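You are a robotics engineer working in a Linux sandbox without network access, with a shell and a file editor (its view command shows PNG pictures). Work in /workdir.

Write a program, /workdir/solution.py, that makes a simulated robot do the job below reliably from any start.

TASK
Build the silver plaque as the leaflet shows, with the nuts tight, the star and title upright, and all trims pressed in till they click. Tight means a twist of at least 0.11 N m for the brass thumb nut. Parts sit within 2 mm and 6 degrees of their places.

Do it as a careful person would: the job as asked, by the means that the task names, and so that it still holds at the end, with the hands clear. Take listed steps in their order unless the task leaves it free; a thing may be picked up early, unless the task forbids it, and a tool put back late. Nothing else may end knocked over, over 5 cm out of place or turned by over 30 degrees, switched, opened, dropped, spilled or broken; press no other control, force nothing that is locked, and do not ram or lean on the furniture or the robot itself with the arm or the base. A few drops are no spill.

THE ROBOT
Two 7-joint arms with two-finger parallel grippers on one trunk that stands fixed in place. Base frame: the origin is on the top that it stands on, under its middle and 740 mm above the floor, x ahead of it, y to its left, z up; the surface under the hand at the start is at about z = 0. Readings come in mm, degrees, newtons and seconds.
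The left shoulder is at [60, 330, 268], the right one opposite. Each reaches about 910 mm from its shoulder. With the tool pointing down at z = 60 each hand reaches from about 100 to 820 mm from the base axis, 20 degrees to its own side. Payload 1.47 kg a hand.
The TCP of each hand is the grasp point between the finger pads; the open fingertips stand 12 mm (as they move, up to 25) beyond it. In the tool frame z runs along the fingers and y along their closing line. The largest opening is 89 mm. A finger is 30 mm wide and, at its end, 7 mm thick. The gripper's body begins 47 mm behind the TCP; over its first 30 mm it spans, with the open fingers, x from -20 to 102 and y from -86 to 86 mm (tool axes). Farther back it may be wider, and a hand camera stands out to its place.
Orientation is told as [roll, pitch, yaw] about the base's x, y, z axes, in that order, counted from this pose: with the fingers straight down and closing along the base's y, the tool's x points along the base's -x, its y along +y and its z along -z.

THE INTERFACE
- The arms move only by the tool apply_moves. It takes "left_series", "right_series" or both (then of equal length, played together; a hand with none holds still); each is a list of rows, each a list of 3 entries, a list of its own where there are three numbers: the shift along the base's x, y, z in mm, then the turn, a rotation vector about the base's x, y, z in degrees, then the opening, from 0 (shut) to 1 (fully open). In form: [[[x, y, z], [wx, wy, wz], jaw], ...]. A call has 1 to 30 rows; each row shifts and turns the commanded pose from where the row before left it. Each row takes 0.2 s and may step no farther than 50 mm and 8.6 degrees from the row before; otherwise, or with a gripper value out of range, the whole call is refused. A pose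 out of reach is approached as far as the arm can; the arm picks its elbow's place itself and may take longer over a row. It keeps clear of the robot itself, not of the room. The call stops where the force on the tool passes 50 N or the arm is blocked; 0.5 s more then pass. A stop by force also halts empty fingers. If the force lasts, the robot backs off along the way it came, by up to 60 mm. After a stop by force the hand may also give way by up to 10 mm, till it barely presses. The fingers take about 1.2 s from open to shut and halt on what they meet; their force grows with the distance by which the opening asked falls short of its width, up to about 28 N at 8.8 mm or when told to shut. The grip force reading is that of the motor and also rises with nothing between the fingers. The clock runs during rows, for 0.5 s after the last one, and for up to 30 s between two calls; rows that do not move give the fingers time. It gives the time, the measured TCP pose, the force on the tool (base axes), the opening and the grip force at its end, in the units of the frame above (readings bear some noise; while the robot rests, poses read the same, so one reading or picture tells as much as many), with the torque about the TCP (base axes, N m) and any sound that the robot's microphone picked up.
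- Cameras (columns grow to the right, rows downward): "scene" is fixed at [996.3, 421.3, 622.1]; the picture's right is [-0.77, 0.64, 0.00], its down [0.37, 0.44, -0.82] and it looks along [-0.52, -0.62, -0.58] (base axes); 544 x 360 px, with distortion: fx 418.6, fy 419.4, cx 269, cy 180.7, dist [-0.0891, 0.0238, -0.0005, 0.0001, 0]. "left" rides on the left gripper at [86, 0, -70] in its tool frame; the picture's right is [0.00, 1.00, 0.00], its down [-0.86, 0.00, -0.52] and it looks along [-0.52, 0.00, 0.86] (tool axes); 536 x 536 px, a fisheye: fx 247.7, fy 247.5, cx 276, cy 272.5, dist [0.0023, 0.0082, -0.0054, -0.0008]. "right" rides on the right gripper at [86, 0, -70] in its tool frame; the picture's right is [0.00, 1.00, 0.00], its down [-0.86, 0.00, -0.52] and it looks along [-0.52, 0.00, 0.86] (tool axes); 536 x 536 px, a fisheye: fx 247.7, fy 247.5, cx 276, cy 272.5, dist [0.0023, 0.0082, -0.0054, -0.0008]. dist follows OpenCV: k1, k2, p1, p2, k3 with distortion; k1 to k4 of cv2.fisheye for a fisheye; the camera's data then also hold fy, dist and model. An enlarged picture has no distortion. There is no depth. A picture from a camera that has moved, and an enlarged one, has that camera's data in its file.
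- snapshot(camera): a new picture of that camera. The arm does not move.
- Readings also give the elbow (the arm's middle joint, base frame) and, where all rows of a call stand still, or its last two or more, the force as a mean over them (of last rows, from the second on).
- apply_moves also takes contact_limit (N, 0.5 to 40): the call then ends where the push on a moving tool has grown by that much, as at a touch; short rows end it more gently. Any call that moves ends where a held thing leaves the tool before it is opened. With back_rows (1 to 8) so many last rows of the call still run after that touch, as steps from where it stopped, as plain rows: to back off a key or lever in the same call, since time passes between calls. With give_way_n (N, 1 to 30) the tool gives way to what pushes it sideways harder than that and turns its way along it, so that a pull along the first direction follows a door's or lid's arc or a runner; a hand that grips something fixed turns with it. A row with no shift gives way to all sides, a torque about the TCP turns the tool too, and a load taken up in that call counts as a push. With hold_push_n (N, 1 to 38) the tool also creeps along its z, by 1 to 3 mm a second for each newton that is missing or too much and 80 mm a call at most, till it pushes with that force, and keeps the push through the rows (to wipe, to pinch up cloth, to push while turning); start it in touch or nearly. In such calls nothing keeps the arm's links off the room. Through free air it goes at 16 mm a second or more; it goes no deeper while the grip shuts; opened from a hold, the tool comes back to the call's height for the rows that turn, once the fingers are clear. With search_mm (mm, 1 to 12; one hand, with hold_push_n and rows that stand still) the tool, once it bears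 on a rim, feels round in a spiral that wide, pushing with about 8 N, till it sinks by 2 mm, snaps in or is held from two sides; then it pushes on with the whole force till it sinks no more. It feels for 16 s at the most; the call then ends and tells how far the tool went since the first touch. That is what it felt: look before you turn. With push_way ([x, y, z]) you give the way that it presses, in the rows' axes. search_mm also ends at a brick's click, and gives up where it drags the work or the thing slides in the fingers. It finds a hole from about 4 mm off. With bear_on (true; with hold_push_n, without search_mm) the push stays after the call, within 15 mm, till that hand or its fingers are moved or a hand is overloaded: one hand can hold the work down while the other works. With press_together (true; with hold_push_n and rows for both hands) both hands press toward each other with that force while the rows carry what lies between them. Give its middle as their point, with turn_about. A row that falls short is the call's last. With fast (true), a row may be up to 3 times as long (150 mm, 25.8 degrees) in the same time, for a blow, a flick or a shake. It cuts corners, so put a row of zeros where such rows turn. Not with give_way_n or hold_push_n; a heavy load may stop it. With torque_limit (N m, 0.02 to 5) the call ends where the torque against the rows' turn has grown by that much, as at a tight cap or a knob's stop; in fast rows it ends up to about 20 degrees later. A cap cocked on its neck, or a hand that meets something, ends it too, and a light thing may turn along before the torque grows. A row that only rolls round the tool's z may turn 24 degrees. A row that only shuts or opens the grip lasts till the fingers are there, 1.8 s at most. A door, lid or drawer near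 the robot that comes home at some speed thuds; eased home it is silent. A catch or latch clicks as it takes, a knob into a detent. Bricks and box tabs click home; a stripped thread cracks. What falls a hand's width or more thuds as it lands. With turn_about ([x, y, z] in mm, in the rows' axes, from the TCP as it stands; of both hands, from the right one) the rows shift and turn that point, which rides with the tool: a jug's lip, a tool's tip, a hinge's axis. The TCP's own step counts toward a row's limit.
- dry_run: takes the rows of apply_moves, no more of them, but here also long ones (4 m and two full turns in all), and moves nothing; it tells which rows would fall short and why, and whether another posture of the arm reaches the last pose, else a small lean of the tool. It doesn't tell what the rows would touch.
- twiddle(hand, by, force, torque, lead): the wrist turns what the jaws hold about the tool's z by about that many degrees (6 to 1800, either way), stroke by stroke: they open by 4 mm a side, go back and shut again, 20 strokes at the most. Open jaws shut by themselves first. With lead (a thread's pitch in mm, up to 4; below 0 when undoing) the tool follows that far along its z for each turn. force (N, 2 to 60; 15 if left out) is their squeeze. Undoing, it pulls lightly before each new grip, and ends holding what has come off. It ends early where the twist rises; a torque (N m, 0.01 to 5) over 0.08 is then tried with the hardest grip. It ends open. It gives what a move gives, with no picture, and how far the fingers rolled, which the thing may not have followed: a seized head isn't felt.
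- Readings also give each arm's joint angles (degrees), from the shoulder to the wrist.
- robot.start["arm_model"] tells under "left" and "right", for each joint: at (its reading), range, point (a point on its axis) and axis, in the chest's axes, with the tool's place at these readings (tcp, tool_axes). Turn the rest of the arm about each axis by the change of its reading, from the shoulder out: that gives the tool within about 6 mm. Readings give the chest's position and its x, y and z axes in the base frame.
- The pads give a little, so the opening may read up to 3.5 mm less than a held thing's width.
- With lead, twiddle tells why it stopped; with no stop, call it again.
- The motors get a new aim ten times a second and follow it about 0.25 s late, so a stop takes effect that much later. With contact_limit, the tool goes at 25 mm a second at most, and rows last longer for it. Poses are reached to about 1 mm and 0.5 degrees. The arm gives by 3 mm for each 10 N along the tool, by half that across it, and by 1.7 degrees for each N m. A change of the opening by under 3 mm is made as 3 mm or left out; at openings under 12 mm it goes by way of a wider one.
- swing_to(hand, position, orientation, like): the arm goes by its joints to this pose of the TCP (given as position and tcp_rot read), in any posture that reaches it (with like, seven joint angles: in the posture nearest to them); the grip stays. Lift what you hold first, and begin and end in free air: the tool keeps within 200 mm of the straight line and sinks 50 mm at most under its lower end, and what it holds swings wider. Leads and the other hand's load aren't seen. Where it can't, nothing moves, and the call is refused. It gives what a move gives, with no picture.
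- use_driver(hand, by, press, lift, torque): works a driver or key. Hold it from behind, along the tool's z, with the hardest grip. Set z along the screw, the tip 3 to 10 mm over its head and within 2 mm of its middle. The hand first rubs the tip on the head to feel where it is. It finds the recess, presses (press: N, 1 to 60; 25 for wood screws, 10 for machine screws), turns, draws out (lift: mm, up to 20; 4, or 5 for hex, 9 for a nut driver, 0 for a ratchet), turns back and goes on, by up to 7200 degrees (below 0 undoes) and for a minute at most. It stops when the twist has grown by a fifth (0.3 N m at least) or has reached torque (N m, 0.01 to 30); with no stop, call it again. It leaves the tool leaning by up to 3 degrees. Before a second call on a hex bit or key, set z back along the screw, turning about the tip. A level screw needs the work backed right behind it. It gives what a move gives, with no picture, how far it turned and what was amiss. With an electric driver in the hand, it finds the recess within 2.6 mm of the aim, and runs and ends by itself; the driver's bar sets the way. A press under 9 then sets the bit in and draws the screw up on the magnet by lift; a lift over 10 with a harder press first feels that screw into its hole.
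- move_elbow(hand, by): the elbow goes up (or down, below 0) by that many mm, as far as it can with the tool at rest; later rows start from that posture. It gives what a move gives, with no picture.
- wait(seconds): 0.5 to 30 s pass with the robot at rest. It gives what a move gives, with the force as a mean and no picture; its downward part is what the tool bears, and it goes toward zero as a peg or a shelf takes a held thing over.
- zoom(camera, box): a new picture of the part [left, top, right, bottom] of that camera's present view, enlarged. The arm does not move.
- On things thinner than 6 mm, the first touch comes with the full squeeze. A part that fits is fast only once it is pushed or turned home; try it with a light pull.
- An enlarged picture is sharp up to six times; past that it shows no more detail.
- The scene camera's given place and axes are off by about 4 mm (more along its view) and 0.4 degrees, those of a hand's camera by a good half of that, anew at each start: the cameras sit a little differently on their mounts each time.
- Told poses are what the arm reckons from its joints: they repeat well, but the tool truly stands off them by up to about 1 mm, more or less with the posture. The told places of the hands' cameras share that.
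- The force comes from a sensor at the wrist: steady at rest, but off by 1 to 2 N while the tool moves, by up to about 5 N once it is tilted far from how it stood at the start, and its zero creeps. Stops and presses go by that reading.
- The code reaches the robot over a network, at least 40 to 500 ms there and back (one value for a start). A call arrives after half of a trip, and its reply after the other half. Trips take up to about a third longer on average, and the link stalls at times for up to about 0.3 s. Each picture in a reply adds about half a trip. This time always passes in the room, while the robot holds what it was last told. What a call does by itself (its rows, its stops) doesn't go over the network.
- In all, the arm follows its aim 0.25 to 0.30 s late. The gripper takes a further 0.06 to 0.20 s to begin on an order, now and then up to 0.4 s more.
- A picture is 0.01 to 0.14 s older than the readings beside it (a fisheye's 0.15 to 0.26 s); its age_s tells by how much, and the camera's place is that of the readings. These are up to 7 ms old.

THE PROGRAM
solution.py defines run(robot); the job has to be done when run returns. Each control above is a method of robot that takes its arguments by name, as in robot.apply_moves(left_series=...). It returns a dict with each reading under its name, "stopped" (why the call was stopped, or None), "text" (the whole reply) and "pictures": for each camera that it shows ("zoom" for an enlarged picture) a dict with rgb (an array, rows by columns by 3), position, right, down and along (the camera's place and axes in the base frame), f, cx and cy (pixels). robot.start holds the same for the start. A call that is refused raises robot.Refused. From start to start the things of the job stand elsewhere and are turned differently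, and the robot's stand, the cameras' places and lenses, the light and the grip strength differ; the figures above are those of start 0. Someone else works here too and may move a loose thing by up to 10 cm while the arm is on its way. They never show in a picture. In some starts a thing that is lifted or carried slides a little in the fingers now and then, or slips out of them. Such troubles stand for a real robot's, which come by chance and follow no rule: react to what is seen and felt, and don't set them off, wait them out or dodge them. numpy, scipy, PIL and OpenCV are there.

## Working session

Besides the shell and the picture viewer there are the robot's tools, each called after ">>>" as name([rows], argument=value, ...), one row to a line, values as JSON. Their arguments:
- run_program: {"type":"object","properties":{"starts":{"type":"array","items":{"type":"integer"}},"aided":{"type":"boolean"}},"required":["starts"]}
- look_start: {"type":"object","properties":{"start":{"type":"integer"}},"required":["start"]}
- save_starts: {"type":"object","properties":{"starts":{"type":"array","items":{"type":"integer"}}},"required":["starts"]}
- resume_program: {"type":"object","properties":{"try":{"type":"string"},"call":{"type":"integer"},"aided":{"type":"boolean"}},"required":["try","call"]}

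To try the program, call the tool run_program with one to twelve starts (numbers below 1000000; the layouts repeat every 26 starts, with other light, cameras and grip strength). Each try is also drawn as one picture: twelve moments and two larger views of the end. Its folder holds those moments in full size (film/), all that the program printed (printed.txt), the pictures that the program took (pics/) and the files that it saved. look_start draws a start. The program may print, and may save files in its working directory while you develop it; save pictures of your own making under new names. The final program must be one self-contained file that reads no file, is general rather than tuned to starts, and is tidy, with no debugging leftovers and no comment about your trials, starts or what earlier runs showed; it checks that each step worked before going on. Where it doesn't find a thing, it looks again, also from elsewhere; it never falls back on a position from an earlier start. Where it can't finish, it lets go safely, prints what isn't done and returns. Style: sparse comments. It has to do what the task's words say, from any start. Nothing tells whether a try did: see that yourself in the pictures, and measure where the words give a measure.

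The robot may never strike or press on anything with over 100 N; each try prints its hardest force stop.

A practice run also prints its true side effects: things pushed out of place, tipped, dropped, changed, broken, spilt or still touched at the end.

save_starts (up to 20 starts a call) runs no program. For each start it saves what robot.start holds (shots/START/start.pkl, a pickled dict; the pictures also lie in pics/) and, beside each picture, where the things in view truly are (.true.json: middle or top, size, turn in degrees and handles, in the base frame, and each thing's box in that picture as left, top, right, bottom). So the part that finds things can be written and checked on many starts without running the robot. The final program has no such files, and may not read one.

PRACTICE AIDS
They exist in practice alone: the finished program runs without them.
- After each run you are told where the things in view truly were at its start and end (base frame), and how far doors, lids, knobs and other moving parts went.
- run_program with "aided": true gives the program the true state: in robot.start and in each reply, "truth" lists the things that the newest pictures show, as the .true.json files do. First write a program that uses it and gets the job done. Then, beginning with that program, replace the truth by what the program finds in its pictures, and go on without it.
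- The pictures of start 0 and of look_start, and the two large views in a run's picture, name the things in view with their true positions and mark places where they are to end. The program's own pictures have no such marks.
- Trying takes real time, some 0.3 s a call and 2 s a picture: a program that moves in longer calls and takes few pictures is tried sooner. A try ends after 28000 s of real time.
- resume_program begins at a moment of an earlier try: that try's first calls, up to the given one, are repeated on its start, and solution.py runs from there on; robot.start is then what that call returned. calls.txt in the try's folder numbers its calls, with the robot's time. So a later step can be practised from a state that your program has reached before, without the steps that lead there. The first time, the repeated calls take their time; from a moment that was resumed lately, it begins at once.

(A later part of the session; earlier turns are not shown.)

```bash
cd /workdir; cat src/g_bench.py
```

```text
class Part:
    def __init__(self, kind, at, quality):
        self.kind, self.at, self.quality, self.misses = kind, at, quality, 0


class Bench:
    """What lies where on the table, as the hands' cameras show it."""

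    def __init__(self, rig):
        self.left, self.right = rig.left, rig.right
        self.plaque, self.tray, self.sureness, self.upturned = None, None, 0.0, False
        self.sheets, self.laid, self.loose, self.fitted = {}, [], [], []

    def obstacles(self, without=None):
        things = [(self.tray, loop) for loop in TRAY_LOOPS]
        things += [(self.plaque, points) for points in (oblong(170, 126, BOARD), oblong(134, 90, self.front))]
        things += [(self.plaque, ring(3.2, POST_TOP, 12, *corner)) for corner in CORNERS]
        things += [(self.plaque, ring(2.6, PIN_TOP, 12, WINDOW_X)), (self.plaque, ring(5.0, SHOULDER, 12, WINDOW_X))]
        things += [(self.plaque @ seat, kind.points) for kind, seat in self.fitted]
        things += [(at, sheet.points) for sheet, at in self.sheets.items() if sheet is not without]
        return Obstacles(things + [(part.at, part.kind.points) for part in self.loose if part is not without])

    @property
    def front(self):
        return max([BOARD] + [sheet.seat[2, 3] + SHEET for sheet in self.laid])

    def overviews(self, arm):
        """Wide views of the table: from where the hand is, then from other places."""
        if arm.aim[2, 3] < SAFE_HEIGHT:
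            arm.travel(upright(arm.aim, 135))
        yield arm.look()
        for x, y in ((470, 300), (470, 50), (600, -50), (420, 400), (360, -200)):
            yield self.overview(arm, x, y * arm.sign)

    @staticmethod
    def overview(arm, x, y):
        return arm.look_from(overhead(arm, (x, y), 270))

    @staticmethod
    def laid_out(view, z):
        return TopView(view, (290, view.place[1] - 400), (690, view.place[1] + 400), z, 2.0)

    def find_tray(self):
        for view in self.overviews(self.left):
            found = self.laid_out(view, 7).outlines(TRAY_LOOPS, ["silver"])
            if found and found[0][0] > 0.6:
                self.tray = shifted(found[0][1], -UP * 7)
                return
        raise Trouble("the tray is not to be seen")

    def spot_plaque(self, view):
        found = self.laid_out(view, 16).outlines(BOARD_LOOPS, ["board"], 180)
        return [shifted(at, -UP * 16) for _, at in found if at[0, 3] < 640][:2]

    def fit_plaque(self, arm, rough):
        """Looks closely at the board, and tells whether it is there."""
        view = arm.look_from(overhead(arm, rough[:3, 3]), carry(rough, around(BOARD_SOLID.points, 14)))
        view.hide([carry(at, sheet.points) for sheet, at in self.sheets.items()])
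        at, quality = max((fit([view], BOARD_SOLID, rough, (9, 9, 1, 0, 0, 5), reaches, board_edge)
                           for reaches in ((4, 2, 1, 1), (12, 7, 4, 2, 1, 1))), key=lambda t: t[1])
        if quality < 0.45 or abs(at[2, 3]) > 3.5:
            return False
        turned = [at, at @ flat(0, 0, 0, 180)]
        if self.plaque is not None:
            turned.sort(key=lambda a: abs(wrap(yaw_of(a) - yaw_of(self.plaque))))
        if not self.laid:
            # The middle post stands nearer to the top end.
            this, other = (fit([view], POST_FACE, a, (0.7, 0.7, 0, 0, 0, 0), (1.5, 1, 1))[1] for a in turned)
            self.sureness += this - other
        self.plaque, self.sureness = shifted(turned[int(self.sureness < 0)], -UP * at[2, 3]), abs(self.sureness)
        return True

    def see_plaque(self, arm):
        if self.plaque is not None and self.fit_plaque(arm, self.plaque):
            return
        for view in self.overviews(arm):
            for rough in self.spot_plaque(view):
                if self.fit_plaque(arm, rough) or any(self.fit_plaque(arm, at) for at in self.spot_plaque(arm.look())[:1]):
                    return
        raise Trouble("the plaque back is not to be seen")

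    def sight(self, arm, target):
        """Corrects the plaque's pose by the posts or holes that the held part goes to, as far as they show."""
        view = arm.look(carry(self.plaque, around(target.points, 14)))
        view.hide([carry(view.tool @ arm.load.held, arm.load.kind.points)])
        if view.shows(view.project(carry(self.plaque, target.points))).mean() < 0.2:
            return
        loose = (1.5, 1.5, 0, 0, 0, np.ptp(target.points[:, 0]) > 50)
        at, quality = max((fit([view], target, self.plaque, loose, (reach, 1.3, 0.8, 0.8),
                               first_edge if target is FRONT_FACE else any_edge) for reach in (1.3, 2.5)),
                          key=lambda t: t[1])
        if quality < 0.4:
            raise Trouble("the plaque is not where it was")
        self.plaque = at

    def spot_sheet(self, view, sheet, levels, colours):
        """(score, pose) of what looks like the sheet, best first; what is known to be another sheet scores less."""
        others = {**{other: self.plaque @ other.seat for other in self.laid}, **self.sheets}
        taken = [at @ flat(WINDOW_X * (sheet is MIRROR), 0, 0) for other, at in others.items() if other is not sheet]
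        found = [(score - 0.3 * any(apart(at, other) < 14 for other in taken), shifted(at, -UP * sheet.height))
                 for z in levels for score, at in self.laid_out(view, z).outlines(sheet.loops, colours, sheet.period)]
        places = []
        for score, at in sorted(found, key=lambda f: -f[0]):
            if 325 < at[0, 3] < 655 and all(apart(at, other) > 25 for _, other in places):
                places.append((score, at))
        return places

    def spot_leaning(self, view, sheet, colours):
        """(score, pose) of what looks like the sheet on the slopes that rest against the plaque."""
        rim = np.vstack([oblong(170, 126, BOARD), oblong(134, 90, self.front), np.c_[CORNERS, [POST_TOP] * 4]])
        found = []
        for way, tilt in itertools.product(range(0, 360, 30), (45, 65)):
            axes = turn(UP * way) @ turn((0, tilt, 0))
            props = rim[rim[:, 2] < np.ptp(sheet.points[:, 1]) * np.sin(np.radians(tilt))]
            slope = self.plaque @ pose(axes[:, 2] * (props @ axes[:, 2]).max(), axes)
            seen = view.within(slope)
            if seen.place[2] > 0.5 * norm(seen.place):
                top = TopView(seen, (-95, -140), (115, 140), sheet.height, 2.0)
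                found += [(score, slope @ shifted(at, -UP * sheet.height))
                          for score, at in top.outlines(sheet.loops, colours, sheet.period)]
        return sorted(((score, at) for score, at in found if 10 < at[2, 3] < 75 and apart(at, self.plaque) < 125),
                      key=lambda f: -f[0])

    def spot_sheets(self, view):
        for sheet in sorted(SHEETS, key=lambda s: s is MIRROR):
            found = self.spot_sheet(view, sheet, [CARD_REST + SHEET], [sheet.colour])
            if found and found[0][0] > 0.55:
                self.sheets[sheet] = found[0][1]

    @staticmethod
    def resting(arm, sheet, rough):
        """A close view of the sheet, and its pose if it lies on its rests."""
        view = arm.look_from(overhead(arm, carry(rough, UP * 70), max(135, rough[2, 3] + 110)),
                             carry(rough, around(sheet.points, 18)))
        level = flat(*rough[:2, 3], CARD_REST, yaw_of(rough))
        at, quality = max((fit([view], sheet.face, level, (9, 9, 2, 0, 0, 4), (reach, 5, 3, 2, 1, 1))
                           for reach in (5, 10)), key=lambda t: t[1])
        rests = quality > 0.68 and abs(at[2, 3] - CARD_REST) < (1.8 if arm.mount.known else 7)
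        return view, flat(*at[:2, 3], CARD_REST, yaw_of(at)) if rests and side_shown(view, sheet, at) else None

    def fit_sheet(self, arm, sheet, rough):
        """Looks closely at the sheet, from three sides if it is off its rests, and tells whether it is there."""
        view, at = self.resting(arm, sheet, rough)
        if at is None:
            over = (*carry(rough, UP * 100)[:2], max(160, rough[2, 3] + 125))
            views = [view] + [arm.look_from(pose(over, tool_axes(yaw * arm.sign)), carry(rough, around(sheet.points, 18)))
                              for yaw in (80, 180)]
            at, quality = locate_sheet(views, sheet, rough)
            covered = apart(at, self.plaque) < 30 and at[2, 3] < sheet.seat[2, 3] - 2.5
            if quality < 0.55 or covered or not side_shown(view, sheet, at):
                return False
        self.sheets[sheet], self.upturned = at, side_shown(view, sheet, at) == "back"
        return True

    def see_sheet(self, arm, sheet):
        if sheet in self.sheets and self.fit_sheet(arm, sheet, self.sheets.pop(sheet)):
            return self.sheets[sheet]
        colours = [sheet.colour] + ["brown"] * (sheet is not MIRROR)
        for view in self.overviews(arm):
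            found = self.spot_sheet(view, sheet, (5, 19, 40, 62), colours) + self.spot_leaning(view, sheet, colours)[:1]
            if any(self.fit_sheet(arm, sheet, rough) for _, rough in sorted(found, key=lambda f: -f[0])[:2]):
                return self.sheets[sheet]
        raise Trouble(f"the {sheet.name} is not to be seen")

    def calibrate(self, arm):
        """Finds how the camera sits on the hand, from views of one card at different rolls of the wrist."""
        for sheet in (BLUE, BROWN, RED) if arm is self.left else (BROWN, RED, BLUE):
            at = self.resting(arm, sheet, self.sheets[sheet])[1] if sheet in self.sheets else None
            if at is None:
                continue
            views = []
            for yaw, height, over in ((65, 130, 1), (65, 150, 0), (150, 150, 0), (235, 150, 0), (250, 130, 1)):
                axes = tool_axes(yaw * arm.sign)
                views.append(arm.look_from(pose((*at[:2, 3], height) - axes @ (over * CAMERA[0, 3], 0, 0), axes),
                                           carry(at, around(sheet.points, 12))))
            at, quality = calibrate(views, sheet.face, at, (9, 9, 0.1, 0.1, 0.1, 3), (9, 5, 3, 2, 1, 1))
            arm.mount.known = quality > 0.6
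            if arm.mount.known:
                return
            arm.mount.fix = np.eye(4)
        self.spot_sheets(self.overview(arm, 470, -200))
        raise Trouble("no card shows well enough to check the camera by")

    def examine(self, kind, rough):
        """The small part near rough, seen from three sides, or None."""
        arm, frame = self.left, around(rough[None], 38 if kind.period else 24)
        views = [arm.look_from(pose((*rough[:2], max(SAFE_HEIGHT, rough[2] + 85)), tool_axes(yaw)), frame, 36)
                 for yaw in sorted((70, 160, 245), reverse=yaw_of_tool(arm.aim) % 360 > 160)]
        at, quality = locate(views, kind, rough)
        if quality <= 0.4:
            return None
        floor = self.obstacles().level_under(at[:3, 3])
        gap = min((level - at[2, 3] for level in (floor, floor + kind.depth)), key=abs)
        return Part(kind, shifted(at, UP * gap) if tilt_of(at) < 1 and abs(gap) < 2.2 else at, quality)

    def look_again(self, part):
        self.loose.remove(part)
        found = self.examine(part.kind, carry(part.at, part.kind.middle))
        if found is None or any(apart(found.at, other.at) < 8 for other in self.loose):
            raise Trouble(f"the {part.kind.name} is no longer where it was")
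        part.at, part.quality = found.at, found.quality
        self.loose.append(part)

    def wanted(self, kind):
        return kind.count - sum(other is kind for other, _ in self.fitted)

    def missing(self):
        return [kind for kind in KINDS if sum(part.kind is kind for part in self.loose) < self.wanted(kind)]

    def tile(self, x, y, yaw):
        """A view of a piece of the table, and the small parts that show in it."""
        view = self.left.look_from(pose((x, y, 230), tool_axes(yaw)), around(np.array([[x, y, 10.0]]), 105), 36)
        bare = copy.copy(view)
        bare.hidden = view.hidden.copy()
        bare.hide([carry(self.plaque, box((-85, 85), (-63, 63), (0, BOARD))),
                   carry(self.plaque, box((-67, 67), (-45, 45), (BOARD, self.front)))]
                  + [carry(self.plaque @ seat, kind.points) for kind, seat in self.fitted]
                  + [carry(at, sheet.points) for sheet, at in self.sheets.items()])
        return view, TopView(bare, (max(x - 120, 305), y - 130), (x + 120, y + 130), 10).small_parts()

    def on_plaque(self):
        self.see_plaque(self.left)
        view = self.left.look(carry(self.plaque, around(BOARD_SOLID.points, 14)))
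        view.hide([carry(self.plaque @ seat, kind.points) for kind, seat in self.fitted])
        middle = self.plaque[:3, 3]
        return [found for found in TopView(view, middle - 105, middle + 105, self.front + 5).small_parts()
                if (abs(carry(inverse(self.plaque), found[2][:3, 3])[:2]) < (85, 63)).all()]

    def take_in(self, sightings, known, kinds):
        """Adds the sighted parts of these kinds; those not known to lie there are looked at closely."""
        places = []
        for kind, _, at in sorted(sightings, key=lambda found: -found[1]):
            if not any(other.covers(there, at[:3, 3]) for other, there in places):
                places.append((kind, at))
        places = [(kind, at) for kind, at in places if kind in kinds]
        while places:
            kind, at = places.pop(int(np.argmin([apart(at, self.left.aim) for _, at in places])))
            same = [part for part in known + self.loose
                    if part.kind is kind and norm(carry(part.at, kind.middle)[:2] - at[:2, 3]) < 6]
            part = same[0] if same else self.examine(kind, at[:3, 3])
            if part and not any(apart(part.at, other.at) < 8 for other in self.loose):
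                self.loose.append(part)

    def survey(self):
        """Finds the small parts: round the tray first, and farther off while any is missing."""
        known, self.loose = self.loose, []
        y = self.tray[1, 3]
        views, found = zip(*(self.tile(*place, 180) for place in
                             ((400, y - 90), (560, y - 90), (560, y + 90), (400, y + 90))))
        tray, quality = fit(views, TRAY_FACE, self.tray, (9, 9, 0, 0, 0, 4), (9, 5, 3, 2, 1.5))
        if quality < 0.25:
            self.find_tray()
            raise Trouble("the tray has moved")
        if apart(tray, self.tray) > 1.5:
            known = []
        self.tray = tray
        self.take_in(sum(found, []), known, [kind for kind in KINDS if self.wanted(kind)])
        if self.missing():
            self.take_in(self.on_plaque(), [], self.missing())
        for dy, x, yaw in ((-130, 430, 240), (-130, 590, 120), (-330, 590, 120), (-330, 430, 120),
                           (70, 430, 110), (70, 600, 240), (250, 560, 180), (250, 400, 180)):
            if self.missing():
                self.take_in(self.tile(x, y + dy, yaw)[1], [], self.missing())
```

```bash
cd /workdir; sed -n 1,330p src/h_job.py
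```

```text
FIRST_TURN = 200.0  # by which a nut is turned as it is set on its post


class Job:
    def __init__(self, robot):
        self.rig = Rig(robot)
        self.left, self.right = self.rig.left, self.rig.right
        self.bench = Bench(self.rig)
        self.stale, self.clicks, self.foiled = True, 0, []

    def steps(self):
        """(what is to be done, method, arguments), in the leaflet's order."""
        steps = [("finding the parts", self.find_parts), ("setting the small parts upright", self.tidy_all),
                 ("readying the right hand", self.change_hands)]
        steps += [(sheet.name, self.lay, sheet) for sheet in SHEETS]
        steps += [("parking the right hand", self.park, self.right)]
        steps += [("collar", self.put_collar, flat(*corner, FRONT)) for corner in CORNERS]
        steps += [("nut", self.put_nut, flat(*corner, NUT_BASE)) for corner in CORNERS]
        return steps + [(kind.name, self.put_trim, kind, seat) for kind, seat in TRIMS]

    def persist(self, name, step, *arguments):
        for _ in range(7):
            try:
                step(*arguments)
                return True
            except Trouble as trouble:
                print(f"{name}: {trouble}")
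                self.let_go()
        return False

    def let_go(self):
        """Sets down what the hands hold and lifts them off the work."""
        self.stale = True
        for arm in (self.left, self.right):
            try:
                if arm.load and abs(arm.gap - arm.load.width) < 4:
                    arm.rise()
                    self.put_back(arm)
            except Trouble as trouble:
                print(f"setting down: {trouble}")
            try:
                if arm.aim[2, 3] < SAFE_HEIGHT - 3 or arm.load:
                    self.release(arm, 5)
                    arm.travel(upright(arm.aim, max(SAFE_HEIGHT, arm.aim[2, 3])))
            except Trouble as trouble:
                print(f"backing off: {trouble}")

    def put_back(self, arm):
        arm.travel(shifted(arm.load.goal, UP * 25))
        arm.feel(27, 2.0, 1.5)
        self.release(arm, 6)

    def park(self, arm):
        goal = pose((450, -600 if arm is self.right else 420, 270), tool_axes(90 * arm.sign))
        if apart(goal, arm.aim) > 5:
            arm.travel(goal)

    def find_parts(self):
        bench, left = self.bench, self.left
        if not bench.sheets:
            bench.spot_sheets(bench.overview(self.right, 470, -300))
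        self.park(self.right)
        if bench.tray is None:
            bench.find_tray()
        left.opening = 36
        if not left.mount.known:
            bench.calibrate(left)
        bench.see_plaque(left)
        self.refresh()

    def change_hands(self):
        self.park(self.left)
        self.right.opening = 50
        self.bench.calibrate(self.right)

    def refresh(self):
        if self.stale:
            self.bench.survey()
            self.stale = False

    # Picking up and setting down

    def choose(self, options):
        """The best of the grips, with those counted down that are like one that has failed."""
        def promise(grip):
            return grip.score - 4 * sum(apart(grip.goal, goal) < 5 and abs(grip.goal[:3, 1] @ goal[:3, 1]) > 0.9
                                        for goal in self.foiled)

        return max(options, key=promise, default=None)

    def close_on(self, arm, grip, above):
        """Feels its way round the part from that far above, and grips it."""
        self.foiled.append(grip.goal)
        way = grip.goal[:3, 2]
        hover = shifted(grip.goal, -way * above)
        arm.go(hover, step=15)
        arm.settle(hover, 0.6)
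        if arm.feel(above, 3.5, 2.5, way):
            if arm.off(grip.goal)[0] @ way > 1.5:
                raise Trouble(f"the fingers met something over the {grip.kind.name}")
            arm.feel(-1.0, way=way)
        arm.grip(grip.width - 7)
        if not -3.5 < arm.gap - grip.width < 2.5:
            raise Trouble(f"the fingers missed the {grip.kind.name}")
        grip.held[:3, 3] += arm.off(grip.goal)[0] @ grip.goal[:3, :3] * (1, 0, 1)
        arm.load = grip

    def take(self, arm, grip, above):
        self.close_on(arm, grip, above)
        arm.rise()
        self.foiled.pop()

    @staticmethod
    def release(arm, spare):
        arm.load = None
        arm.grip(min(arm.gap + spare, 89))
        arm.rise()

    def confirm(self, part, grip):
        """Looks at the part from above the grip, and tells whether it still lies as it was thought to."""
        arm, kind = self.left, part.kind
        arm.travel(shifted(grip.goal, UP * 45), grip.opening)
        view = tinted(arm.look(around(carry(part.at, kind.points), 14)), kind.colour, part.at[:3, 3])
        at, quality = fit([view], kind.solid, part.at, (1.5, 1.5, 0, 0, 0, 2 * bool(kind.period)), (3, 2, 1, 1),
                          tinted_edge)
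        return apart(at, part.at) < 2 and (quality + coverage([view], kind, at)) / 2 > min(0.5, part.quality - 0.15)

    def pick(self, part, plan):
        """Picks the part up by the best grip that plan gives for it, if there is one."""
        grip = self.choose(plan(part))
        if grip and not self.confirm(part, grip):
            self.bench.look_again(part)
            grip = self.choose(plan(part))
            if grip:
                self.left.travel(shifted(grip.goal, UP * 45), grip.opening)
        if grip:
            part.misses += 1
            top = carry(part.at, part.kind.points)[:, 2].max()
            self.take(self.left, grip, top + 5 + tip_reach(grip.width) - grip.goal[2, 3])
            self.bench.loose.remove(part)
        return grip

    def check_held(self, arm, grip):
        """Takes in by a look how the part sits in the fingers."""
        kind = grip.kind
        if kind in SHEETS:
            view = arm.look(carry(arm.at @ grip.held, around(kind.face.points))).riding()
            tries = [fit([view], kind.face, grip.held, (2, 1, 0.7, 1, 1, 1), (3, 2, 1, 1)),
                     fit([view], kind.face, grip.held, (8, 2, 4, 3, 10, 3), (9, 6, 3, 2, 1, 1))]
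        else:
            middle = carry(grip.held, kind.middle)
            view = tinted(arm.look(carry(arm.at, around(middle[None], 34))).riding(), kind.colour, middle)
            tries = [fit([view], kind.solid, grip.held, loose, reaches, tinted_edge) for loose, reaches in (
                ((1.5, 0.3, 0, 0, 0, 2 * (kind is STAR)), (3, 2, 1, 1)),
                ((6, 0.3, 3, 0, 12, 3 * (kind is STAR)), (7, 4, 2, 1, 1)))]
        held, quality = max(tries[0], (tries[1][0], tries[1][1] - 0.12), key=lambda t: t[1])
        if quality > (0.6 if kind in SHEETS else 0.4):
            grip.held = held

    def next_yaw(self, kind, at):
        """The yaw that the hand needs for the next pick of a part that lies so, or None if it has a choice."""
        if kind is TITLE:
            return yaw_of(at) - yaw_of(self.bench.plaque) + 90
        return bearing(at[:3, 2]) + 180 if tilt_of(at) > 35 else None

    def set_down(self, grip):
        """Sets the held part on a free spot of the tray, as near to upright as the hand can lean."""
        arm, kind, bench = self.left, grip.kind, self.bench
        lean, obstacles, options = righting(grip)[0], bench.obstacles(), []
        spots = carry(bench.tray, box(np.arange(-65, 130, 15), np.arange(-85, 86, 17), [TRAY]))
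        margin = min(norm(kind.points[:, :2]).max(), 20)
        spots = [(obstacles.room(spot + ring(margin, 4, 12)), spot) for spot in spots]
        for yaw in range(70, 126, 18) if lean > 35 else range(45, 270, 20):
            axes = tool_axes(yaw, lean)
            lies = pose(axes=axes) @ grip.held
            under = (*carry(lies, kind.middle)[:2], carry(lies, kind.points)[:, 2].min())
            for space, spot in spots:
                goal, then = pose(spot - under, axes), self.next_yaw(kind, lies)
                if space > 10 and (then is None or abs(wrap(then - arm.middle(spot))) < 100):
                    room = obstacles.hand_room(goal, grip.width + 8)
                    if room > 2 and arm.strain(goal) < WRIST_RANGE:
                        effort = (apart(goal, arm.aim) + abs(wrap(yaw - yaw_of_tool(arm.aim))) / 2
                                  + 5 * max(norm(carry(goal, WRIST)[:2] - (380, 280)) - 150, 0))
                        options.append((min(room, 5) + space / 4 - effort / 100, goal))
        if not options:
            raise Trouble(f"there is no free spot for the {kind.name}")
        goal = max(options, key=lambda option: option[0])[1]
        arm.travel(shifted(goal, UP * 22))
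        arm.feel(16, 3.5, 3.0)
        if arm.at[2, 3] > goal[2, 3] + 2:
            arm.feel(10, 2.0, 0.8)
        part = Part(kind, arm.at @ grip.held, 0.0)
        self.release(arm, 8)
        bench.loose.append(part)
        return part

    def tidy_grips(self, part):
        for grip in grips(self.left, part.kind, part.at, self.bench.obstacles(part),
                          (-CORNER, -6, 0, 6, CORNER), (4.0, 2.5, 1.0, -0.3)):
            # A part with a flat underside falls upright by itself from a slant.
            slant = max(0, righting(grip)[1] - 24 * (part.kind.foot is None))
            grip.score -= slant / 8 + abs((part.at[:3, :3].T @ grip.goal[:3, 1])[2]) * 10
            yield grip

    def tidy(self, part):
        """Lifts a part that lies badly and sets it down better; tells whether it could be gripped."""
        grip = self.pick(part, self.tidy_grips)
        if grip:
            self.bench.look_again(self.set_down(grip))
        return bool(grip)

    def tidy_all(self):
        self.refresh()
        for _ in range(16):
            tilted = [part for part in self.bench.loose if tilt_of(part.at) > 5 and part.misses < 2]
            if not any(self.tidy(part) for part in sorted(tilted, key=lambda p: apart(p.at, self.left.aim))):
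                break

    def fetch(self, kind, seat):
        """Picks up a part of that kind so that it can be set on the seat."""
        bench, arm = self.bench, self.left

        def plan(part):
            if tilt_of(part.at) > 5:
                return []
            obstacles = bench.obstacles(part)
            return placeable(arm, grips(arm, kind, part.at, obstacles, OFFSETS[kind], (4.0, 2.5, 1.0)),
                             bench.plaque @ seat, obstacles)

        self.refresh()
        for _ in range(5):
            parts = [part for part in bench.loose if part.kind is kind]
            parts.sort(key=lambda p: 3 * p.misses - 10 * min(p.quality, 0.6) - max((g.score for g in plan(p)), default=-9))
            if not parts:
                raise Trouble(f"no {kind.name} is to be seen")
            grip = self.pick(parts[0], plan)
            if grip:
                return grip
            if not any(self.tidy(part) for part in parts) and not self.make_room(parts[0]):
                break
        raise Trouble(f"the {kind.name} lies where it cannot be gripped")

    def make_room(self, part):
        near = [other for other in self.bench.loose if other is not part and apart(other.at, part.at) < 45]
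        return any(self.tidy(other) for other in sorted(near, key=lambda other: apart(other.at, part.at)))

    # Fitting

    def insert(self, arm, grip, goal, rim, sink):
        """Lowers the held part to goal. It meets a post or a hole at the height rim, and has to sink on from there."""
        bottom = carry(goal, grip.held[:3, 3])[2]
        hover = shifted(goal, UP * (rim - bottom + 2.5))
        arm.go(shifted(hover, UP * 8), hover, step=8)
        arm.settle(hover, 0.35, grip.held[:3, 3])

        def sunk():
            return rim - carry(arm.at, grip.held[:3, 3])[2]

        wanted = max(sink, rim - bottom - 1.2) if grip.kind in (*GEMS, TITLE) else sink
        if arm.feel(8.5) and sunk() < wanted:
            arm.press(9, lambda: sunk() > wanted)
        if sunk() < sink:
            arm.search(3.5)
        if sunk() < sink:
            raise Trouble(f"the {grip.kind.name} does not go in")
        if sunk() > 4 and arm.at[2, 3] > goal[2, 3] + 1:
            arm.feel(arm.at[2, 3] - goal[2, 3] + 1, 3.0, 2.0)

    @staticmethod
    def touch(arm, point, yaw, above, opening=0.0):
        """How far over the point the fingertips meet something."""
        goal = pose(point + UP * tip_reach(opening), tool_axes(yaw))
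        arm.travel(shifted(goal, UP * above), opening)
        arm.feel(above + 4, 2.0, 1.8)
        return arm.at[2, 3] - goal[2, 3]

    def square_yaw(self, arm, turned):
        """A yaw that is turned by so much against the plaque, or by half a turn more."""
        middle = arm.middle(self.bench.plaque[:3, 3])
        return middle + wrap(yaw_of(self.bench.plaque) + turned - middle, 180)

    def bring(self, arm, grip, seat, target, rim, sink, yaw):
        """Lowers the held part onto its seat, with the hand as near to that yaw as room allows."""
        bench, kind = self.bench, grip.kind

        def best(yaw):
            options = placings(arm, grip, bench.plaque @ seat, bench.obstacles())
            if not options or -grip.held[2, 2] < np.cos(np.radians(4 if kind is NUT else 12)):
                raise Trouble(f"the {kind.name} has shifted in the fingers")
            return max(options, key=lambda o: o[0] - abs(wrap(yaw_of_tool(o[1]) - yaw)) / 100)[1]

        bench.see_plaque(arm)
        above = shifted(best(yaw), UP * (POST_TOP + (40 if kind in SHEETS else 20) - seat[2, 3]))
        arm.travel(above, then=[pose(above[:3, 3], tool_axes(yaw - FIRST_TURN))] * (kind is NUT))
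        # Part and seat are measured from one place, so that the camera's errors cancel.
        self.check_held(arm, grip)
        bench.sight(arm, target)
        self.insert(arm, grip, best(yaw_of_tool(arm.aim)), rim, sink)
        if not kind.period:
            grip.held[1, 3] = 0
        dragged = (arm.at @ grip.held - bench.plaque @ seat)[:3, 3]
        bench.plaque = shifted(bench.plaque, dragged * (1, 1, 0))

    def lay(self, sheet):
        """Lays the sheet on the stack and pats it, on its ends too if it lies high."""
        arm, bench = self.right, self.bench
        self.park(self.left)
        if sheet in bench.laid:
            bench.see_plaque(arm)
        else:
            self.drop_in(sheet)
        for k, x in enumerate((0, 0) if sheet is MIRROR else (-22, 58, -56, -22)):
            point = carry(bench.plaque @ sheet.seat, (x, 0, sheet.height))
            high = self.touch(arm, point, self.square_yaw(arm, 90), POST_TOP + 8 - point[2], 20 * (sheet is MIRROR))
            if high > 2:
                arm.press(8)
            arm.rise()
            if k == 0 and high < 2:
                break
        if not -2.5 <= high <= 2:
            bench.laid.remove(sheet)
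            bench.sheets[sheet] = shifted(bench.plaque @ sheet.seat, UP * max(high, 0))
            raise Trouble(f"the {sheet.name} is {high:.1f} mm off its height")

    def drop_in(self, sheet):
        """Takes the sheet by its edges and lets it down over its posts, unless it is there already."""
        arm, bench = self.right, self.bench
        at = bench.see_sheet(arm, sheet)
```

```bash
cd /workdir; sed -n 330,530p src/h_job.py
```

```text
        at = bench.see_sheet(arm, sheet)
        if at[2, 3] != CARD_REST:
            bench.see_plaque(arm)
        off = inverse(bench.plaque @ sheet.seat) @ at
        if norm(off[:3, 3]) < 2.5 and abs(wrap(yaw_of(off), sheet.period)) < 4 and tilt_of(off) < 2 and not bench.upturned:
            del bench.sheets[sheet]
            return bench.laid.append(sheet)
        obstacles = bench.obstacles(sheet)
        grip = self.choose(placeable(arm, sheet_grips(arm, sheet, at, obstacles), bench.plaque @ sheet.seat, obstacles))
        if not grip:
            raise Trouble(f"the {sheet.name} lies where it cannot be gripped")
        arm.travel(shifted(grip.goal, -35 * grip.goal[:3, 2]), grip.opening)
        self.take(arm, grip, 10)
        del bench.sheets[sheet]
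        if tilt_of(at) > 3:
            arm.go(pose((*arm.aim[:2, 3], SAFE_HEIGHT + 2.5 * min(tilt_of(at), 35)), arm.aim[:3, :3]))
        if bench.upturned:
            arm, grip = self.left, self.turn_over(grip)
        self.bring(arm, grip, sheet.seat, corner_posts(CORNERS, LEDGE), PIN_TOP if sheet is MIRROR else POST_TOP, 3.5,
                   yaw_of_tool(arm.aim))
        bench.laid.append(sheet)
        self.release(arm, 6)
        self.park(self.left)

    def turn_over(self, grip):
        """Passes the held card to the left hand, which takes its opposite bar from the other side."""
        right, left, sheet = self.right, self.left, grip.kind
        right.travel(pose((450, -25, 190), tool_axes(-90, 90)))
        self.check_held(right, grip)
        at = right.at @ grip.held @ pose(UP * SHEET, turn((180, 0, 0)))
        ways = [way for way in sheet.ways if abs(heading(way[0]) @ grip.held[1, :3]) > 0.7]
        angle, width, middle, _ = max(ways, key=lambda way: norm(carry(at, (*way[2], 0)) - right.at[:3, 3]))
        goal = max((at @ pose((*middle, tip_reach(width)), tool_axes(angle + side)) for side in (-90, 90)),
                   key=lambda goal: goal[2, 0])
        taken = Grip(sheet, goal, inverse(goal) @ at, width, width + 14)
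        try:
            left.travel(shifted(goal, -180 * goal[:3, 2]), taken.opening)
            self.close_on(left, taken, 12)
        finally:
            free = right if left.load else left
            free.load = None
            free.grip(free.gap + 8)
            free.go(shifted(free.aim, -180 * free.aim[:3, 2]), step=20)
            self.park(free)
        taken.goal = grip.goal @ grip.held @ inverse(taken.held)
        return taken

    def has(self, kind, seat):
        return any(other is kind and at is seat for other, at in self.bench.fitted)

    def forget(self, seat):
        self.bench.fitted = [(kind, at) for kind, at in self.bench.fitted if at is not seat]

    def put_collar(self, seat):
        arm, bench = self.left, self.bench
        if self.has(COLLAR, seat):
            bench.see_plaque(arm)
        else:
            self.bring(arm, self.fetch(COLLAR, seat), seat, corner_posts([seat[:2, 3]], LEDGE), POST_TOP, 3.5, 90)
            bench.fitted.append((COLLAR, seat))
            self.release(arm, 6)
        high = self.touch(arm, carry(bench.plaque @ seat, UP * COLLAR.height), yaw_of_tool(arm.aim), 12, 9.5)
        if high > 2:
            arm.press(10)
        arm.rise()
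        if high < -2.5:
            self.forget(seat)
        if abs(high) > 2.5:
            raise Trouble(f"the collar is {high:.1f} mm off its height")

    def sweep(self, seat):
        """The first and the last yaw of a stroke over that post."""
        arm, place = self.left, carry(self.bench.plaque @ seat, UP * 28)
        yaws = list(arm.middle(place) + np.arange(140, -141, -10))
        obstacles = self.bench.obstacles()
        free = list(itertools.takewhile(
            lambda yaw: obstacles.hand_room(pose(place + UP * 20, tool_axes(yaw)), 24) > 5, yaws[6:]))
        return yaws[0], free[-1] if free else yaws[6]

    def put_nut(self, seat):
        arm, bench = self.left, self.bench
        if self.has(NUT, seat):
            bench.see_plaque(arm)
        else:
            self.start_nut(seat)
        high = self.touch(arm, carry(bench.plaque @ seat, UP * NUT.height), self.sweep(seat)[0], 16)
        arm.rise(8)
        if high < -2.5:
            self.forget(seat)
            raise Trouble("the nut is not on its post")
        self.screw_down(seat, max(high, 0))
        bench.see_plaque(arm)
        high = self.touch(arm, carry(bench.plaque @ seat, UP * NUT.height), 90, 10)
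        arm.rise()
        if abs(high) > 2:
            raise Trouble(f"the nut is {high:.1f} mm off its height")

    def start_nut(self, seat):
        """Sets a nut on its post and gives it a first turn about its own axis."""
        arm = self.left
        (first, last), lead = self.sweep(seat), shifted(seat, UP * (NUT_LEAD - NUT_BASE))
        grip = self.fetch(NUT, lead)
        self.bring(arm, grip, lead, corner_posts([seat[:2, 3]], NUT_BASE), POST_TOP, 1.2, first - 10)
        self.bench.fitted.append((NUT, seat))
        arm.load = None
        centre = inverse(pose(grip.held[:3, 3]))
        base, now = carry(arm.aim, grip.held[:3, 3]) - UP * 1.2, first + wrap(yaw_of_tool(arm.aim) - first + 150) - 150
        goals = [pose(base, tool_axes(yaw)) @ centre for yaw in np.arange(now, max(last, now - FIRST_TURN), -8)]
        arm.play(arm.rows(goals), goals[-1], torque_limit=0.15)
        self.release(arm, 7)

    def screw_down(self, seat, high):
        """Turns the nut down from that height over its seat, stroke by stroke, until it is tight."""
        arm, width = self.left, NUT.ways[0][1]
        first, last = self.sweep(seat)
        count = int(np.ceil((first - last) / 23))
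        angle, lead = (first - last) / count, (first - last) / 360

        def start():
            return pose(carry(self.bench.plaque @ seat, UP * (max(high, 0) + 3.5 + tip_reach(width))), tool_axes(first))

        arm.travel(shifted(start(), UP * 16), width + 7, [pose(start()[:3, 3], tool_axes(last))])
        arm.settle(shifted(start(), UP * 16), 0.35)
        if arm.feel(16, 4, 2.5):
            raise Trouble("the fingers do not get round the nut")
        for _ in range(int(4000 / (first - last))):
            shut, sink = width - 3, np.clip(high, 0, lead)
            rows = [arm.row(opening=shut), arm.row(-1.6 * UP, opening=shut)]
            rows += [arm.row(by=-angle * UP, opening=shut)] * count
            rows += [arm.row(), arm.row((1.6 - sink) * UP)] + [arm.row(by=angle * UP)] * count
            high -= lead
            if arm.play(rows, start(), torque_limit=0.11) or high < -2:
                arm.grip(width + 7)
                arm.go(pose(start()[:3, 3], tool_axes(yaw_of_tool(arm.aim))), start())
                tight = self.clinch(arm)
                arm.grip(width + 7)
                if tight:
                    return arm.rise()
                arm.go(pose(start()[:3, 3], tool_axes(yaw_of_tool(arm.aim))), start())
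        raise Trouble("the nut does not get tight")

    @staticmethod
    def clinch(arm):
        """Turns slowly with the hardest grip, pushing so that the plaque stays; tells whether the twist held twice."""
        arm.grip(0)
        stops = 0
        for _ in range(7):
            rows = [arm.row(-2.5 * UP)] + [arm.row(by=-2 * UP)] * 8 + [arm.row(2.5 * UP)]
            stopped = arm.play(rows, torque_limit=0.17)
            stops = stops + 1 if stopped and "torque" in stopped else 0
            if stops == 2:
                return True
        return False

    def put_trim(self, kind, seat):
        arm, bench = self.left, self.bench
        if not self.has(kind, seat):
            grip, self.clicks = self.fetch(kind, seat), self.rig.clicks
            target, rim = (MIDDLE_POST, PIN_TOP) if kind is STAR else (FRONT_FACE, FRONT + kind.depth)
            self.bring(arm, grip, seat, target, rim, 2.0, 90)
            bench.fitted.append((kind, seat))
            self.release(arm, 4.5)
        place = self.check_trim(kind, seat)
        yaw = self.square_yaw(arm, 90 if kind is TITLE else 0)
        high = self.touch(arm, carry(place, UP * kind.height), yaw, 12)
        if high < 3:
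            arm.press(42, lambda: self.rig.clicks > self.clicks)
        arm.rise()
        if self.rig.clicks == self.clicks:
            high = self.touch(arm, carry(place, UP * kind.height), yaw, 8)
            arm.rise()
            if high > 1:
                raise Trouble(f"the {kind.name} has not gone home")
            print(f"{kind.name}: it is down, but no click was heard")

    def check_trim(self, kind, seat):
        """The trim's pose, after a look that shows it in its place and the right way up."""
        arm, bench = self.left, self.bench
        bench.see_plaque(arm)
        place = bench.plaque @ seat
        view = tinted(arm.look(around(carry(place, kind.points), 14)), kind.colour, place[:3, 3])
        at, quality = fit([view], kind.solid, place, (1.5, 1.5, 0, 0, 0, 5 * bool(kind.period)), (3, 2, 1, 1), tinted_edge)
        if kind is TITLE:
            reading, clearness = read_title([view], at)
            at = at @ flat(0, 0, 0, 180 * (clearness > 0.3 and reading[:3, 0] @ at[:3, 0] < 0))
        if quality < 0.3 or abs(yaw_of(inverse(place) @ at)) > 5:
            self.forget(seat)
            raise Trouble(f"the {kind.name} is not in its place")
        return at


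def run(robot):
    job = Job(robot)
    steps = job.steps()
    while steps and job.persist(*steps[0]):
        steps.pop(0)
    for arm in (job.right, job.left):
        job.persist(f"parking the {arm.side} hand", job.park, arm)
    print("Not done: " + ", ".join(step[0] for step in steps) if steps else "The plaque is built.")
```

```bash
cd /workdir; cat src/d_finding.py
```

```text
def ramp(value, low, high):
    return np.clip((value - low) / (high - low), 0, 1)


def disc(radius):
    return cv2.getStructuringElement(cv2.MORPH_ELLIPSE, (2 * int(radius) + 1,) * 2)


def correlate(image, kernel):
    return cv2.filter2D(image.astype(np.float32), -1, kernel.astype(np.float32))


def white_of(rgb):
    """The camera's colour cast, from the brightest of the nearly grey pixels."""
    pixels = cv2.blur(rgb, (5, 5)).reshape(-1, 3)
    top = pixels.max(1)
    pixels = pixels[(top - pixels.min(1) < 0.22 * top) & (top < 245) & (top > 90)]
    if len(pixels) < 500:
        return np.ones(3, np.float32)
    white = np.median(pixels[pixels[:, 1] >= np.median(pixels[:, 1])], 0)
    return white / white.mean()


def evidence(rgb, colour, scale):
    """How much each pixel, at scale pixels per mm, looks like a part of that colour."""
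    r, g, b = cv2.split(cv2.GaussianBlur(rgb, (0, 0), 0.8))
    top = np.maximum(np.maximum(r, g), b) + 15
    if colour == "gold":
        return ramp((np.minimum(1.15 * r, g) - b) / top, 0.17, 0.29)
    if colour == "red":
        return ramp((r - 1.3 * g + 0.3 * np.minimum(b, g + 20)) / top, 0.18, 0.32)
    if colour == "blue":
        return ramp((b - np.maximum(r, g)) / top, 0.10, 0.22)
    not_mat = ramp((g - r) / top, 0.17, 0.09)
    grey = not_mat * ramp((r - b) / top, 0.14, 0.07) * ramp((b - g) / top, 0.22, 0.14)
    around = spread(g, cv2.MORPH_CLOSE, 13 * scale)
    darker = ramp(1 - g / (around + 1), 0.12, 0.28)
    alone = 1 - spread(not_mat * ramp(g / (around + 1), 0.7, 0.85), cv2.MORPH_OPEN, 11 * scale)
    return grey * np.maximum(darker, alone * ramp(g / np.percentile(g, 98), 0.95, 0.75))


def shade(rgb, colour):
    """How much each pixel looks like a wide face of that colour."""
    if colour in ("red", "blue"):
        return evidence(rgb, colour, 1.0)
    r, g, b = cv2.split(rgb)
    top = rgb.max(-1) + 15
    light = top / np.percentile(top, 97)
    if colour == "brown":
        return ramp((g - b) / top, 0.08, 0.16) * ramp((r - g) / top, 0.04, 0.1)
    if colour == "board":
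        return ramp((r - g) / top, -0.06, 0.03) * ramp(light, 0.85, 0.6) * ramp((r - b) / top, 0.55, 0.4)
    grey = ramp(np.ptp(rgb, axis=-1) / top, 0.26, 0.16)
    return grey * {"black": ramp(light, 0.62, 0.42), "silver": ramp(light, 0.42, 0.62), "grey": 1.0}[colour]


def spread(image, operation, radius):
    """A morphological operation with a wide disc, worked out on a smaller picture."""
    shrink = max(1.0, radius / 16)
    small = cv2.resize(image, None, fx=1 / shrink, fy=1 / shrink, interpolation=cv2.INTER_AREA)
    return cv2.resize(cv2.morphologyEx(small, operation, disc(radius / shrink)), image.shape[::-1])


class TopView:
    """A view laid out on the level z, with rows along x and columns along y."""

    def __init__(self, view, low, high, z, cell=0.6):
        self.low, self.z, self.cell = np.array(low[:2], float), z, cell
        x, y = np.meshgrid(*(np.arange(a, b, cell) for a, b in zip(low[:2], high[:2])), indexing="ij")
        self.points = np.dstack([x, y, np.full_like(x, z)])
        pixels = view.project(self.points)
        self.rgb = view.sample(pixels, view.blurred(0.4 * cell * view.scale(self.points.mean((0, 1)))) if cell > 1 else None)
        self.rgb[..., :3] /= view.mount.white
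        self.shown = view.shows(pixels, 0)

    def stamp(self, outline, size):
        mask = np.zeros((2 * size + 1,) * 2, np.uint8)
        corners = ((outline[:, 1::-1] / self.cell + size) * 16).round().astype(np.int32)
        return cv2.fillPoly(mask, [corners], 1, shift=4).astype(np.float32)

    def matches(self, seen, outline, yaws, least):
        """Poses at which the outline is filled, and its surroundings are not, best first."""
        size, scores = int((norm(outline[:, :2]).max() + 7) / self.cell), []
        for yaw in yaws:
            inside = self.stamp(carry(flat(0, 0, 0, yaw), outline), size)
            around = cv2.dilate(inside, disc(6 / self.cell)) - cv2.dilate(inside, disc(2.5 / self.cell))
            scores.append(correlate(seen * self.shown, inside / inside.sum() - 1.2 * around / around.sum()))
        return self.peaks(np.array(scores), yaws, least, 10)

    def outlines(self, loops, colours, period=360):
        """Poses at which edges run along the loops and the face between them has one of the colours, best first."""
        light = cv2.GaussianBlur(np.log(self.rgb + 20), (0, 0), 0.8)
        down, right = np.gradient(light, axis=(0, 1))
        slant = ((down + 1j * right) ** 2).sum(-1)
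        slant = slant / (abs(slant) + 0.03 ** 2) * cv2.erode(self.shown.astype(np.uint8), disc(2))
        tint = np.max([shade(self.rgb, colour) for colour in colours], 0) * self.shown
        edge, size = Face(loops, self.cell), int(norm(loops[0][:, :2]).max() / self.cell) + 4
        yaws, scores = np.arange(0, period, 3 if size * self.cell > 100 else 5), []
        for yaw in yaws:
            at = flat(0, 0, 0, yaw)
            along = carry(at, edge.tangents)
            lines = np.zeros((2 * size + 1,) * 2, complex)
            cells = (carry(at, edge.points)[:, :2] / self.cell + size).round().astype(int)
            np.add.at(lines, tuple(cells.T), -(along[:, 0] + 1j * along[:, 1]) ** 2 / len(cells))
            sharp = sum(correlate(part(slant), part(lines)) for part in (np.real, np.imag))
            face = abs(sum(self.stamp(carry(at, loop), size) * (-1) ** k for k, loop in enumerate(loops)))
            scores.append(sharp * (0.25 + correlate(tint, face / face.sum())))
        return self.peaks(np.array(scores), yaws, 0.3, 25)

    def peaks(self, scores, yaws, least, spacing):
        best, found = scores.max(0) * self.shown, []
        while len(found) < 12:
            at = np.unravel_index(best.argmax(), best.shape)
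            if best[at] < least:
                break
            found.append((float(best[at]), flat(*self.points[at], yaws[scores[:, at[0], at[1]].argmax()])))
            best[norm(self.points - self.points[at]) < spacing] = 0
        return found

    def rim(self, at):
        """The share of the way round a small thing on which it has a sharp edge."""
        rays = np.array([heading(angle) for angle in range(0, 360, 15)])
        cells = ((at[:2, 3] + rays[:, None, :2] * np.arange(3.5, 12, self.cell)[:, None] - self.low) / self.cell)
        cells = cells.astype(np.float32)
        profile = cv2.remap(cv2.GaussianBlur(self.rgb, (0, 0), 0.8), cells[..., 1], cells[..., 0], cv2.INTER_LINEAR)
        change = norm(profile[:, 3:] - profile[:, :-3]) / ((profile[:, 3:] + profile[:, :-3]).mean(-1) + 40)
        return float(np.mean(ramp(change.max(1), 0.08, 0.2)))

    def small_parts(self):
        """(kind, score, pose) of all that looks like a small part."""
        seen = {colour: evidence(self.rgb, colour, 1 / self.cell) for colour in ("gold", "red", "blue", "black")}
        found = []
        for kind in KINDS:
            yaws = np.arange(0, kind.period or 1, 9)
            for score, at in self.matches(seen[kind.colour], kind.outline, yaws, 0.66 if kind.period else 0.45):
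                score *= self.rim(at) if kind is COLLAR else 1
                if score > 0.42:
                    found.append((kind, score, at))
                    corners = (carry(at, kind.outline)[:, 1::-1] - self.low[::-1]) / self.cell
                    for image in seen.values():
                        cv2.fillPoly(image, [corners.round().astype(np.int32)], 0)
        return found


def beside(layer, steps, pixels):
    """The layer's values so many pixels inward and outward."""
    stride = max(1, int(round(pixels / (steps[1] - steps[0]))))
    padded = np.pad(layer, ((0, 0), (stride, stride)), "edge")
    return padded[:, :-2 * stride], padded[:, 2 * stride:]


def board_edge(profile, steps):
    """Favours the change from dark brown to green on the way out."""
    light = profile.mean(-1) + 20
    greenness = 200 * (profile[..., 1] - profile[..., 0]) / light
    change = np.maximum(np.gradient(greenness, axis=1), 0)
    dark = ramp(np.divide(*beside(light, steps, 4)), 1.45, 1.2)
    return change, change * dark * ramp(beside(greenness, steps, 4)[1], 0, 25)


def dark_line(profile, steps):
    """Favours a thin line that is darker than both its sides."""
    light = np.log(profile[..., :2].mean(-1) + 20)
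    return -light, 40 * np.maximum(np.minimum(*beside(light, steps, 5)) - light, 0)


def tinted(view, colour, place):
    """The view with a fourth layer that tells where the colour is."""
    out = copy.copy(view)
    out.rgb = np.dstack([view.rgb, evidence(view.rgb / view.mount.white, colour, float(view.scale(place)))])
    out.blurs = {}
    return out


def tinted_edge(profile, steps):
    """Favours edges with the part's colour inside and without it outside."""
    change = norm(np.gradient(profile[..., :3], axis=1)) * 150 / (profile[..., :3].mean(-1) + 40)
    inside, outside = beside(profile[..., 3], steps, 3)
    return change, np.minimum(change, 8 + change / 4) * (0.1 + inside * (1.25 - outside))


def crossing(eyes, points):
    """The point nearest to the lines of sight."""
    rays = (points - eyes) / norm(points - eyes)[:, None]
    across = np.eye(3) - rays[:, :, None] * rays[:, None]
    return np.linalg.solve(across.sum(0) + 1e-4 * np.eye(3), np.einsum("nij,nj->i", across, eyes) + 1e-4 * points[0])


def coverage(views, kind, at):
    """How well the part's colour fills its figure in the tinted views, and ends there; a gem's pin is white."""
    scores = []
    for view in views:
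        def figure(pieces):
            mask = np.zeros(view.rgb.shape[:2], np.uint8)
            for piece in pieces:
                cv2.fillConvexPoly(mask, cv2.convexHull(view.project(carry(at, piece)).round().astype(np.int32)), 1)
            return mask

        body, tint = figure(kind.solid.pieces), view.rgb[..., 3]
        near = cv2.distanceTransform(1 - body, cv2.DIST_L2, 3) < 2 * view.scale(at[:3, 3])
        if kind in GEMS and carry(inverse(at), view.place)[2] < 0:
            body[figure([kind.foot]) > 0] = 0
        near &= view.hidden == 0
        scores.append((tint * body)[near].sum() / (np.maximum(tint, body)[near].sum() + 1))
    return float(np.mean(scores))


def read_title(views, at):
    """The title's pose by its border line, turned so that its x is the lettering's up, and how clearly it reads."""
    at, quality = fit(views, TITLE_BORDER, at, (2, 2, 2, 8, 5, 4), (2, 1.3, 0.8, 0.8), dark_line)
    up, along = np.meshgrid(np.arange(-0.7, 2.2, 0.15), np.arange(0.0, 8.0, 0.15))
    bare = np.dstack([up, along, np.full_like(up, 8)])
    # The upper half of the two Ls holds far less ink than the place opposite to it.
    ink = np.zeros(2)
    for view in views:
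        for k, side in enumerate((1, -1)):
            light = view.sample(view.project(carry(at, bare * (side, side, 1))))[..., :2].mean(-1)
            ink[k] += np.mean(1 - light / cv2.dilate(light, disc(9)).clip(1))
    sureness = (ink[1] - ink[0]) / (ink.sum() + 0.05 * len(views))
    return at @ flat(0, 0, 0, 180 * (sureness < 0)), quality * ramp(abs(sureness), 0.03, 0.12)


def locate(views, kind, rough):
    """The pose of the small part near rough, however it lies, and how well it fits."""
    views = [tinted(view, kind.colour, rough) for view in views]
    sights = []
    for view in views:
        top = TopView(view, rough - 45, rough + 45, rough[2])
        found = top.matches(top.rgb[..., 3], kind.outline, np.arange(0, kind.period or 1, 6), 0.25)
        if found:
            sights.append((view.place, max(found, key=lambda f: f[0] - norm(f[1][:3, 3] - rough) / 50)[1]))
    if len(sights) < 2:
        return None, 0.0
    middle = crossing(np.array([eye for eye, _ in sights]), np.array([at[:3, 3] for _, at in sights]))
    level, loose = sights[1][1][:3, :3], (4, 4, 4, 15, 15, 8)

    def tried(axes, spreads, reaches):
        return fit(views, kind.solid, pose(middle - axes @ kind.middle, axes), spreads, reaches, tinted_edge)

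    def judged(at, quality):
        return at, (quality + coverage(views, kind, at)) / 2

    flips = [level, turn((180, 0, 0))] if kind in GEMS else [level]
    best = max((judged(*tried(axes, (4, 4, 4, 0, 0, 8 * bool(kind.period)), (4, 2, 1, 1))) for axes in flips),
               key=lambda t: t[1])
    tilts = {STAR: (15,), TITLE: (30,), COLLAR: (30, 60, 90)}.get(kind, (35, 90, 135))
    tries = [tried(turn(tilt * heading(way)) @ level, loose, (3, 2)) for tilt in tilts for way in range(0, 360, 45)]
    tries = [judged(*fit(views, kind.solid, at, loose, (2, 1, 1), tinted_edge))
             for at, _ in sorted(tries, key=lambda t: -t[1])[:5] + [best]]
    free = max(tries, key=lambda t: t[1])
    if free[1] > best[1] + 0.025 and 5 < tilt_of(free[0]) < 165:
        best = free
    if kind is TITLE:
        return read_title(views, best[0])
    at = best[0] @ pose(UP * 8, turn((180, 0, 0))) if kind is COLLAR and tilt_of(best[0]) > 90 else best[0]
    if not kind.period:
        at = pose(at[:3, 3], turn(UP * bearing(at[:3, 2])) @ turn((0, tilt_of(at), 0)))
    return at, best[1]


def locate_sheet(views, sheet, rough):
    """The pose of a sheet near rough that may lie at a slant, and how well it fits."""
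    loose = (15, 15, 15, 15, 15, 8)
    slants = [np.zeros(3)] + [tilt * heading(way) for tilt in (15, 32) for way in range(0, 360, 45)]
    tries = [fit(views, sheet.face, nudged(rough, np.r_[0, 0, rise, slant]), loose, (12, 8, 5))
             for slant in slants for rise in (-8, 12)]
    tries = [fit(views, sheet.face, at, loose, (5, 3, 2, 1, 1)) for at, _ in sorted(tries, key=lambda t: -t[1])[:6]]
    return max(tries, key=lambda t: t[1])


def side_shown(view, sheet, at):
    """Which side is up, if what lies there has this sheet's window and colour; a card's back is brown."""
    if fit([view], Face(sheet.loops[1:], 1.0), at, (0.2, 0.2, 0, 0, 0, 0), (1.5,))[1] < 0.4:
        return None
    inside = view.project(carry(at, sheet.face.points + 3 * np.cross(UP, sheet.face.tangents)))
    face, back = (view.sample(inside, shade(view.rgb / view.mount.white, colour)).mean()
                  for colour in (sheet.colour if sheet in (BROWN, BLUE, RED) else "grey", "brown"))
    return "face" if face > 0.4 or sheet is MIRROR else "back" if back > 0.6 else None
```

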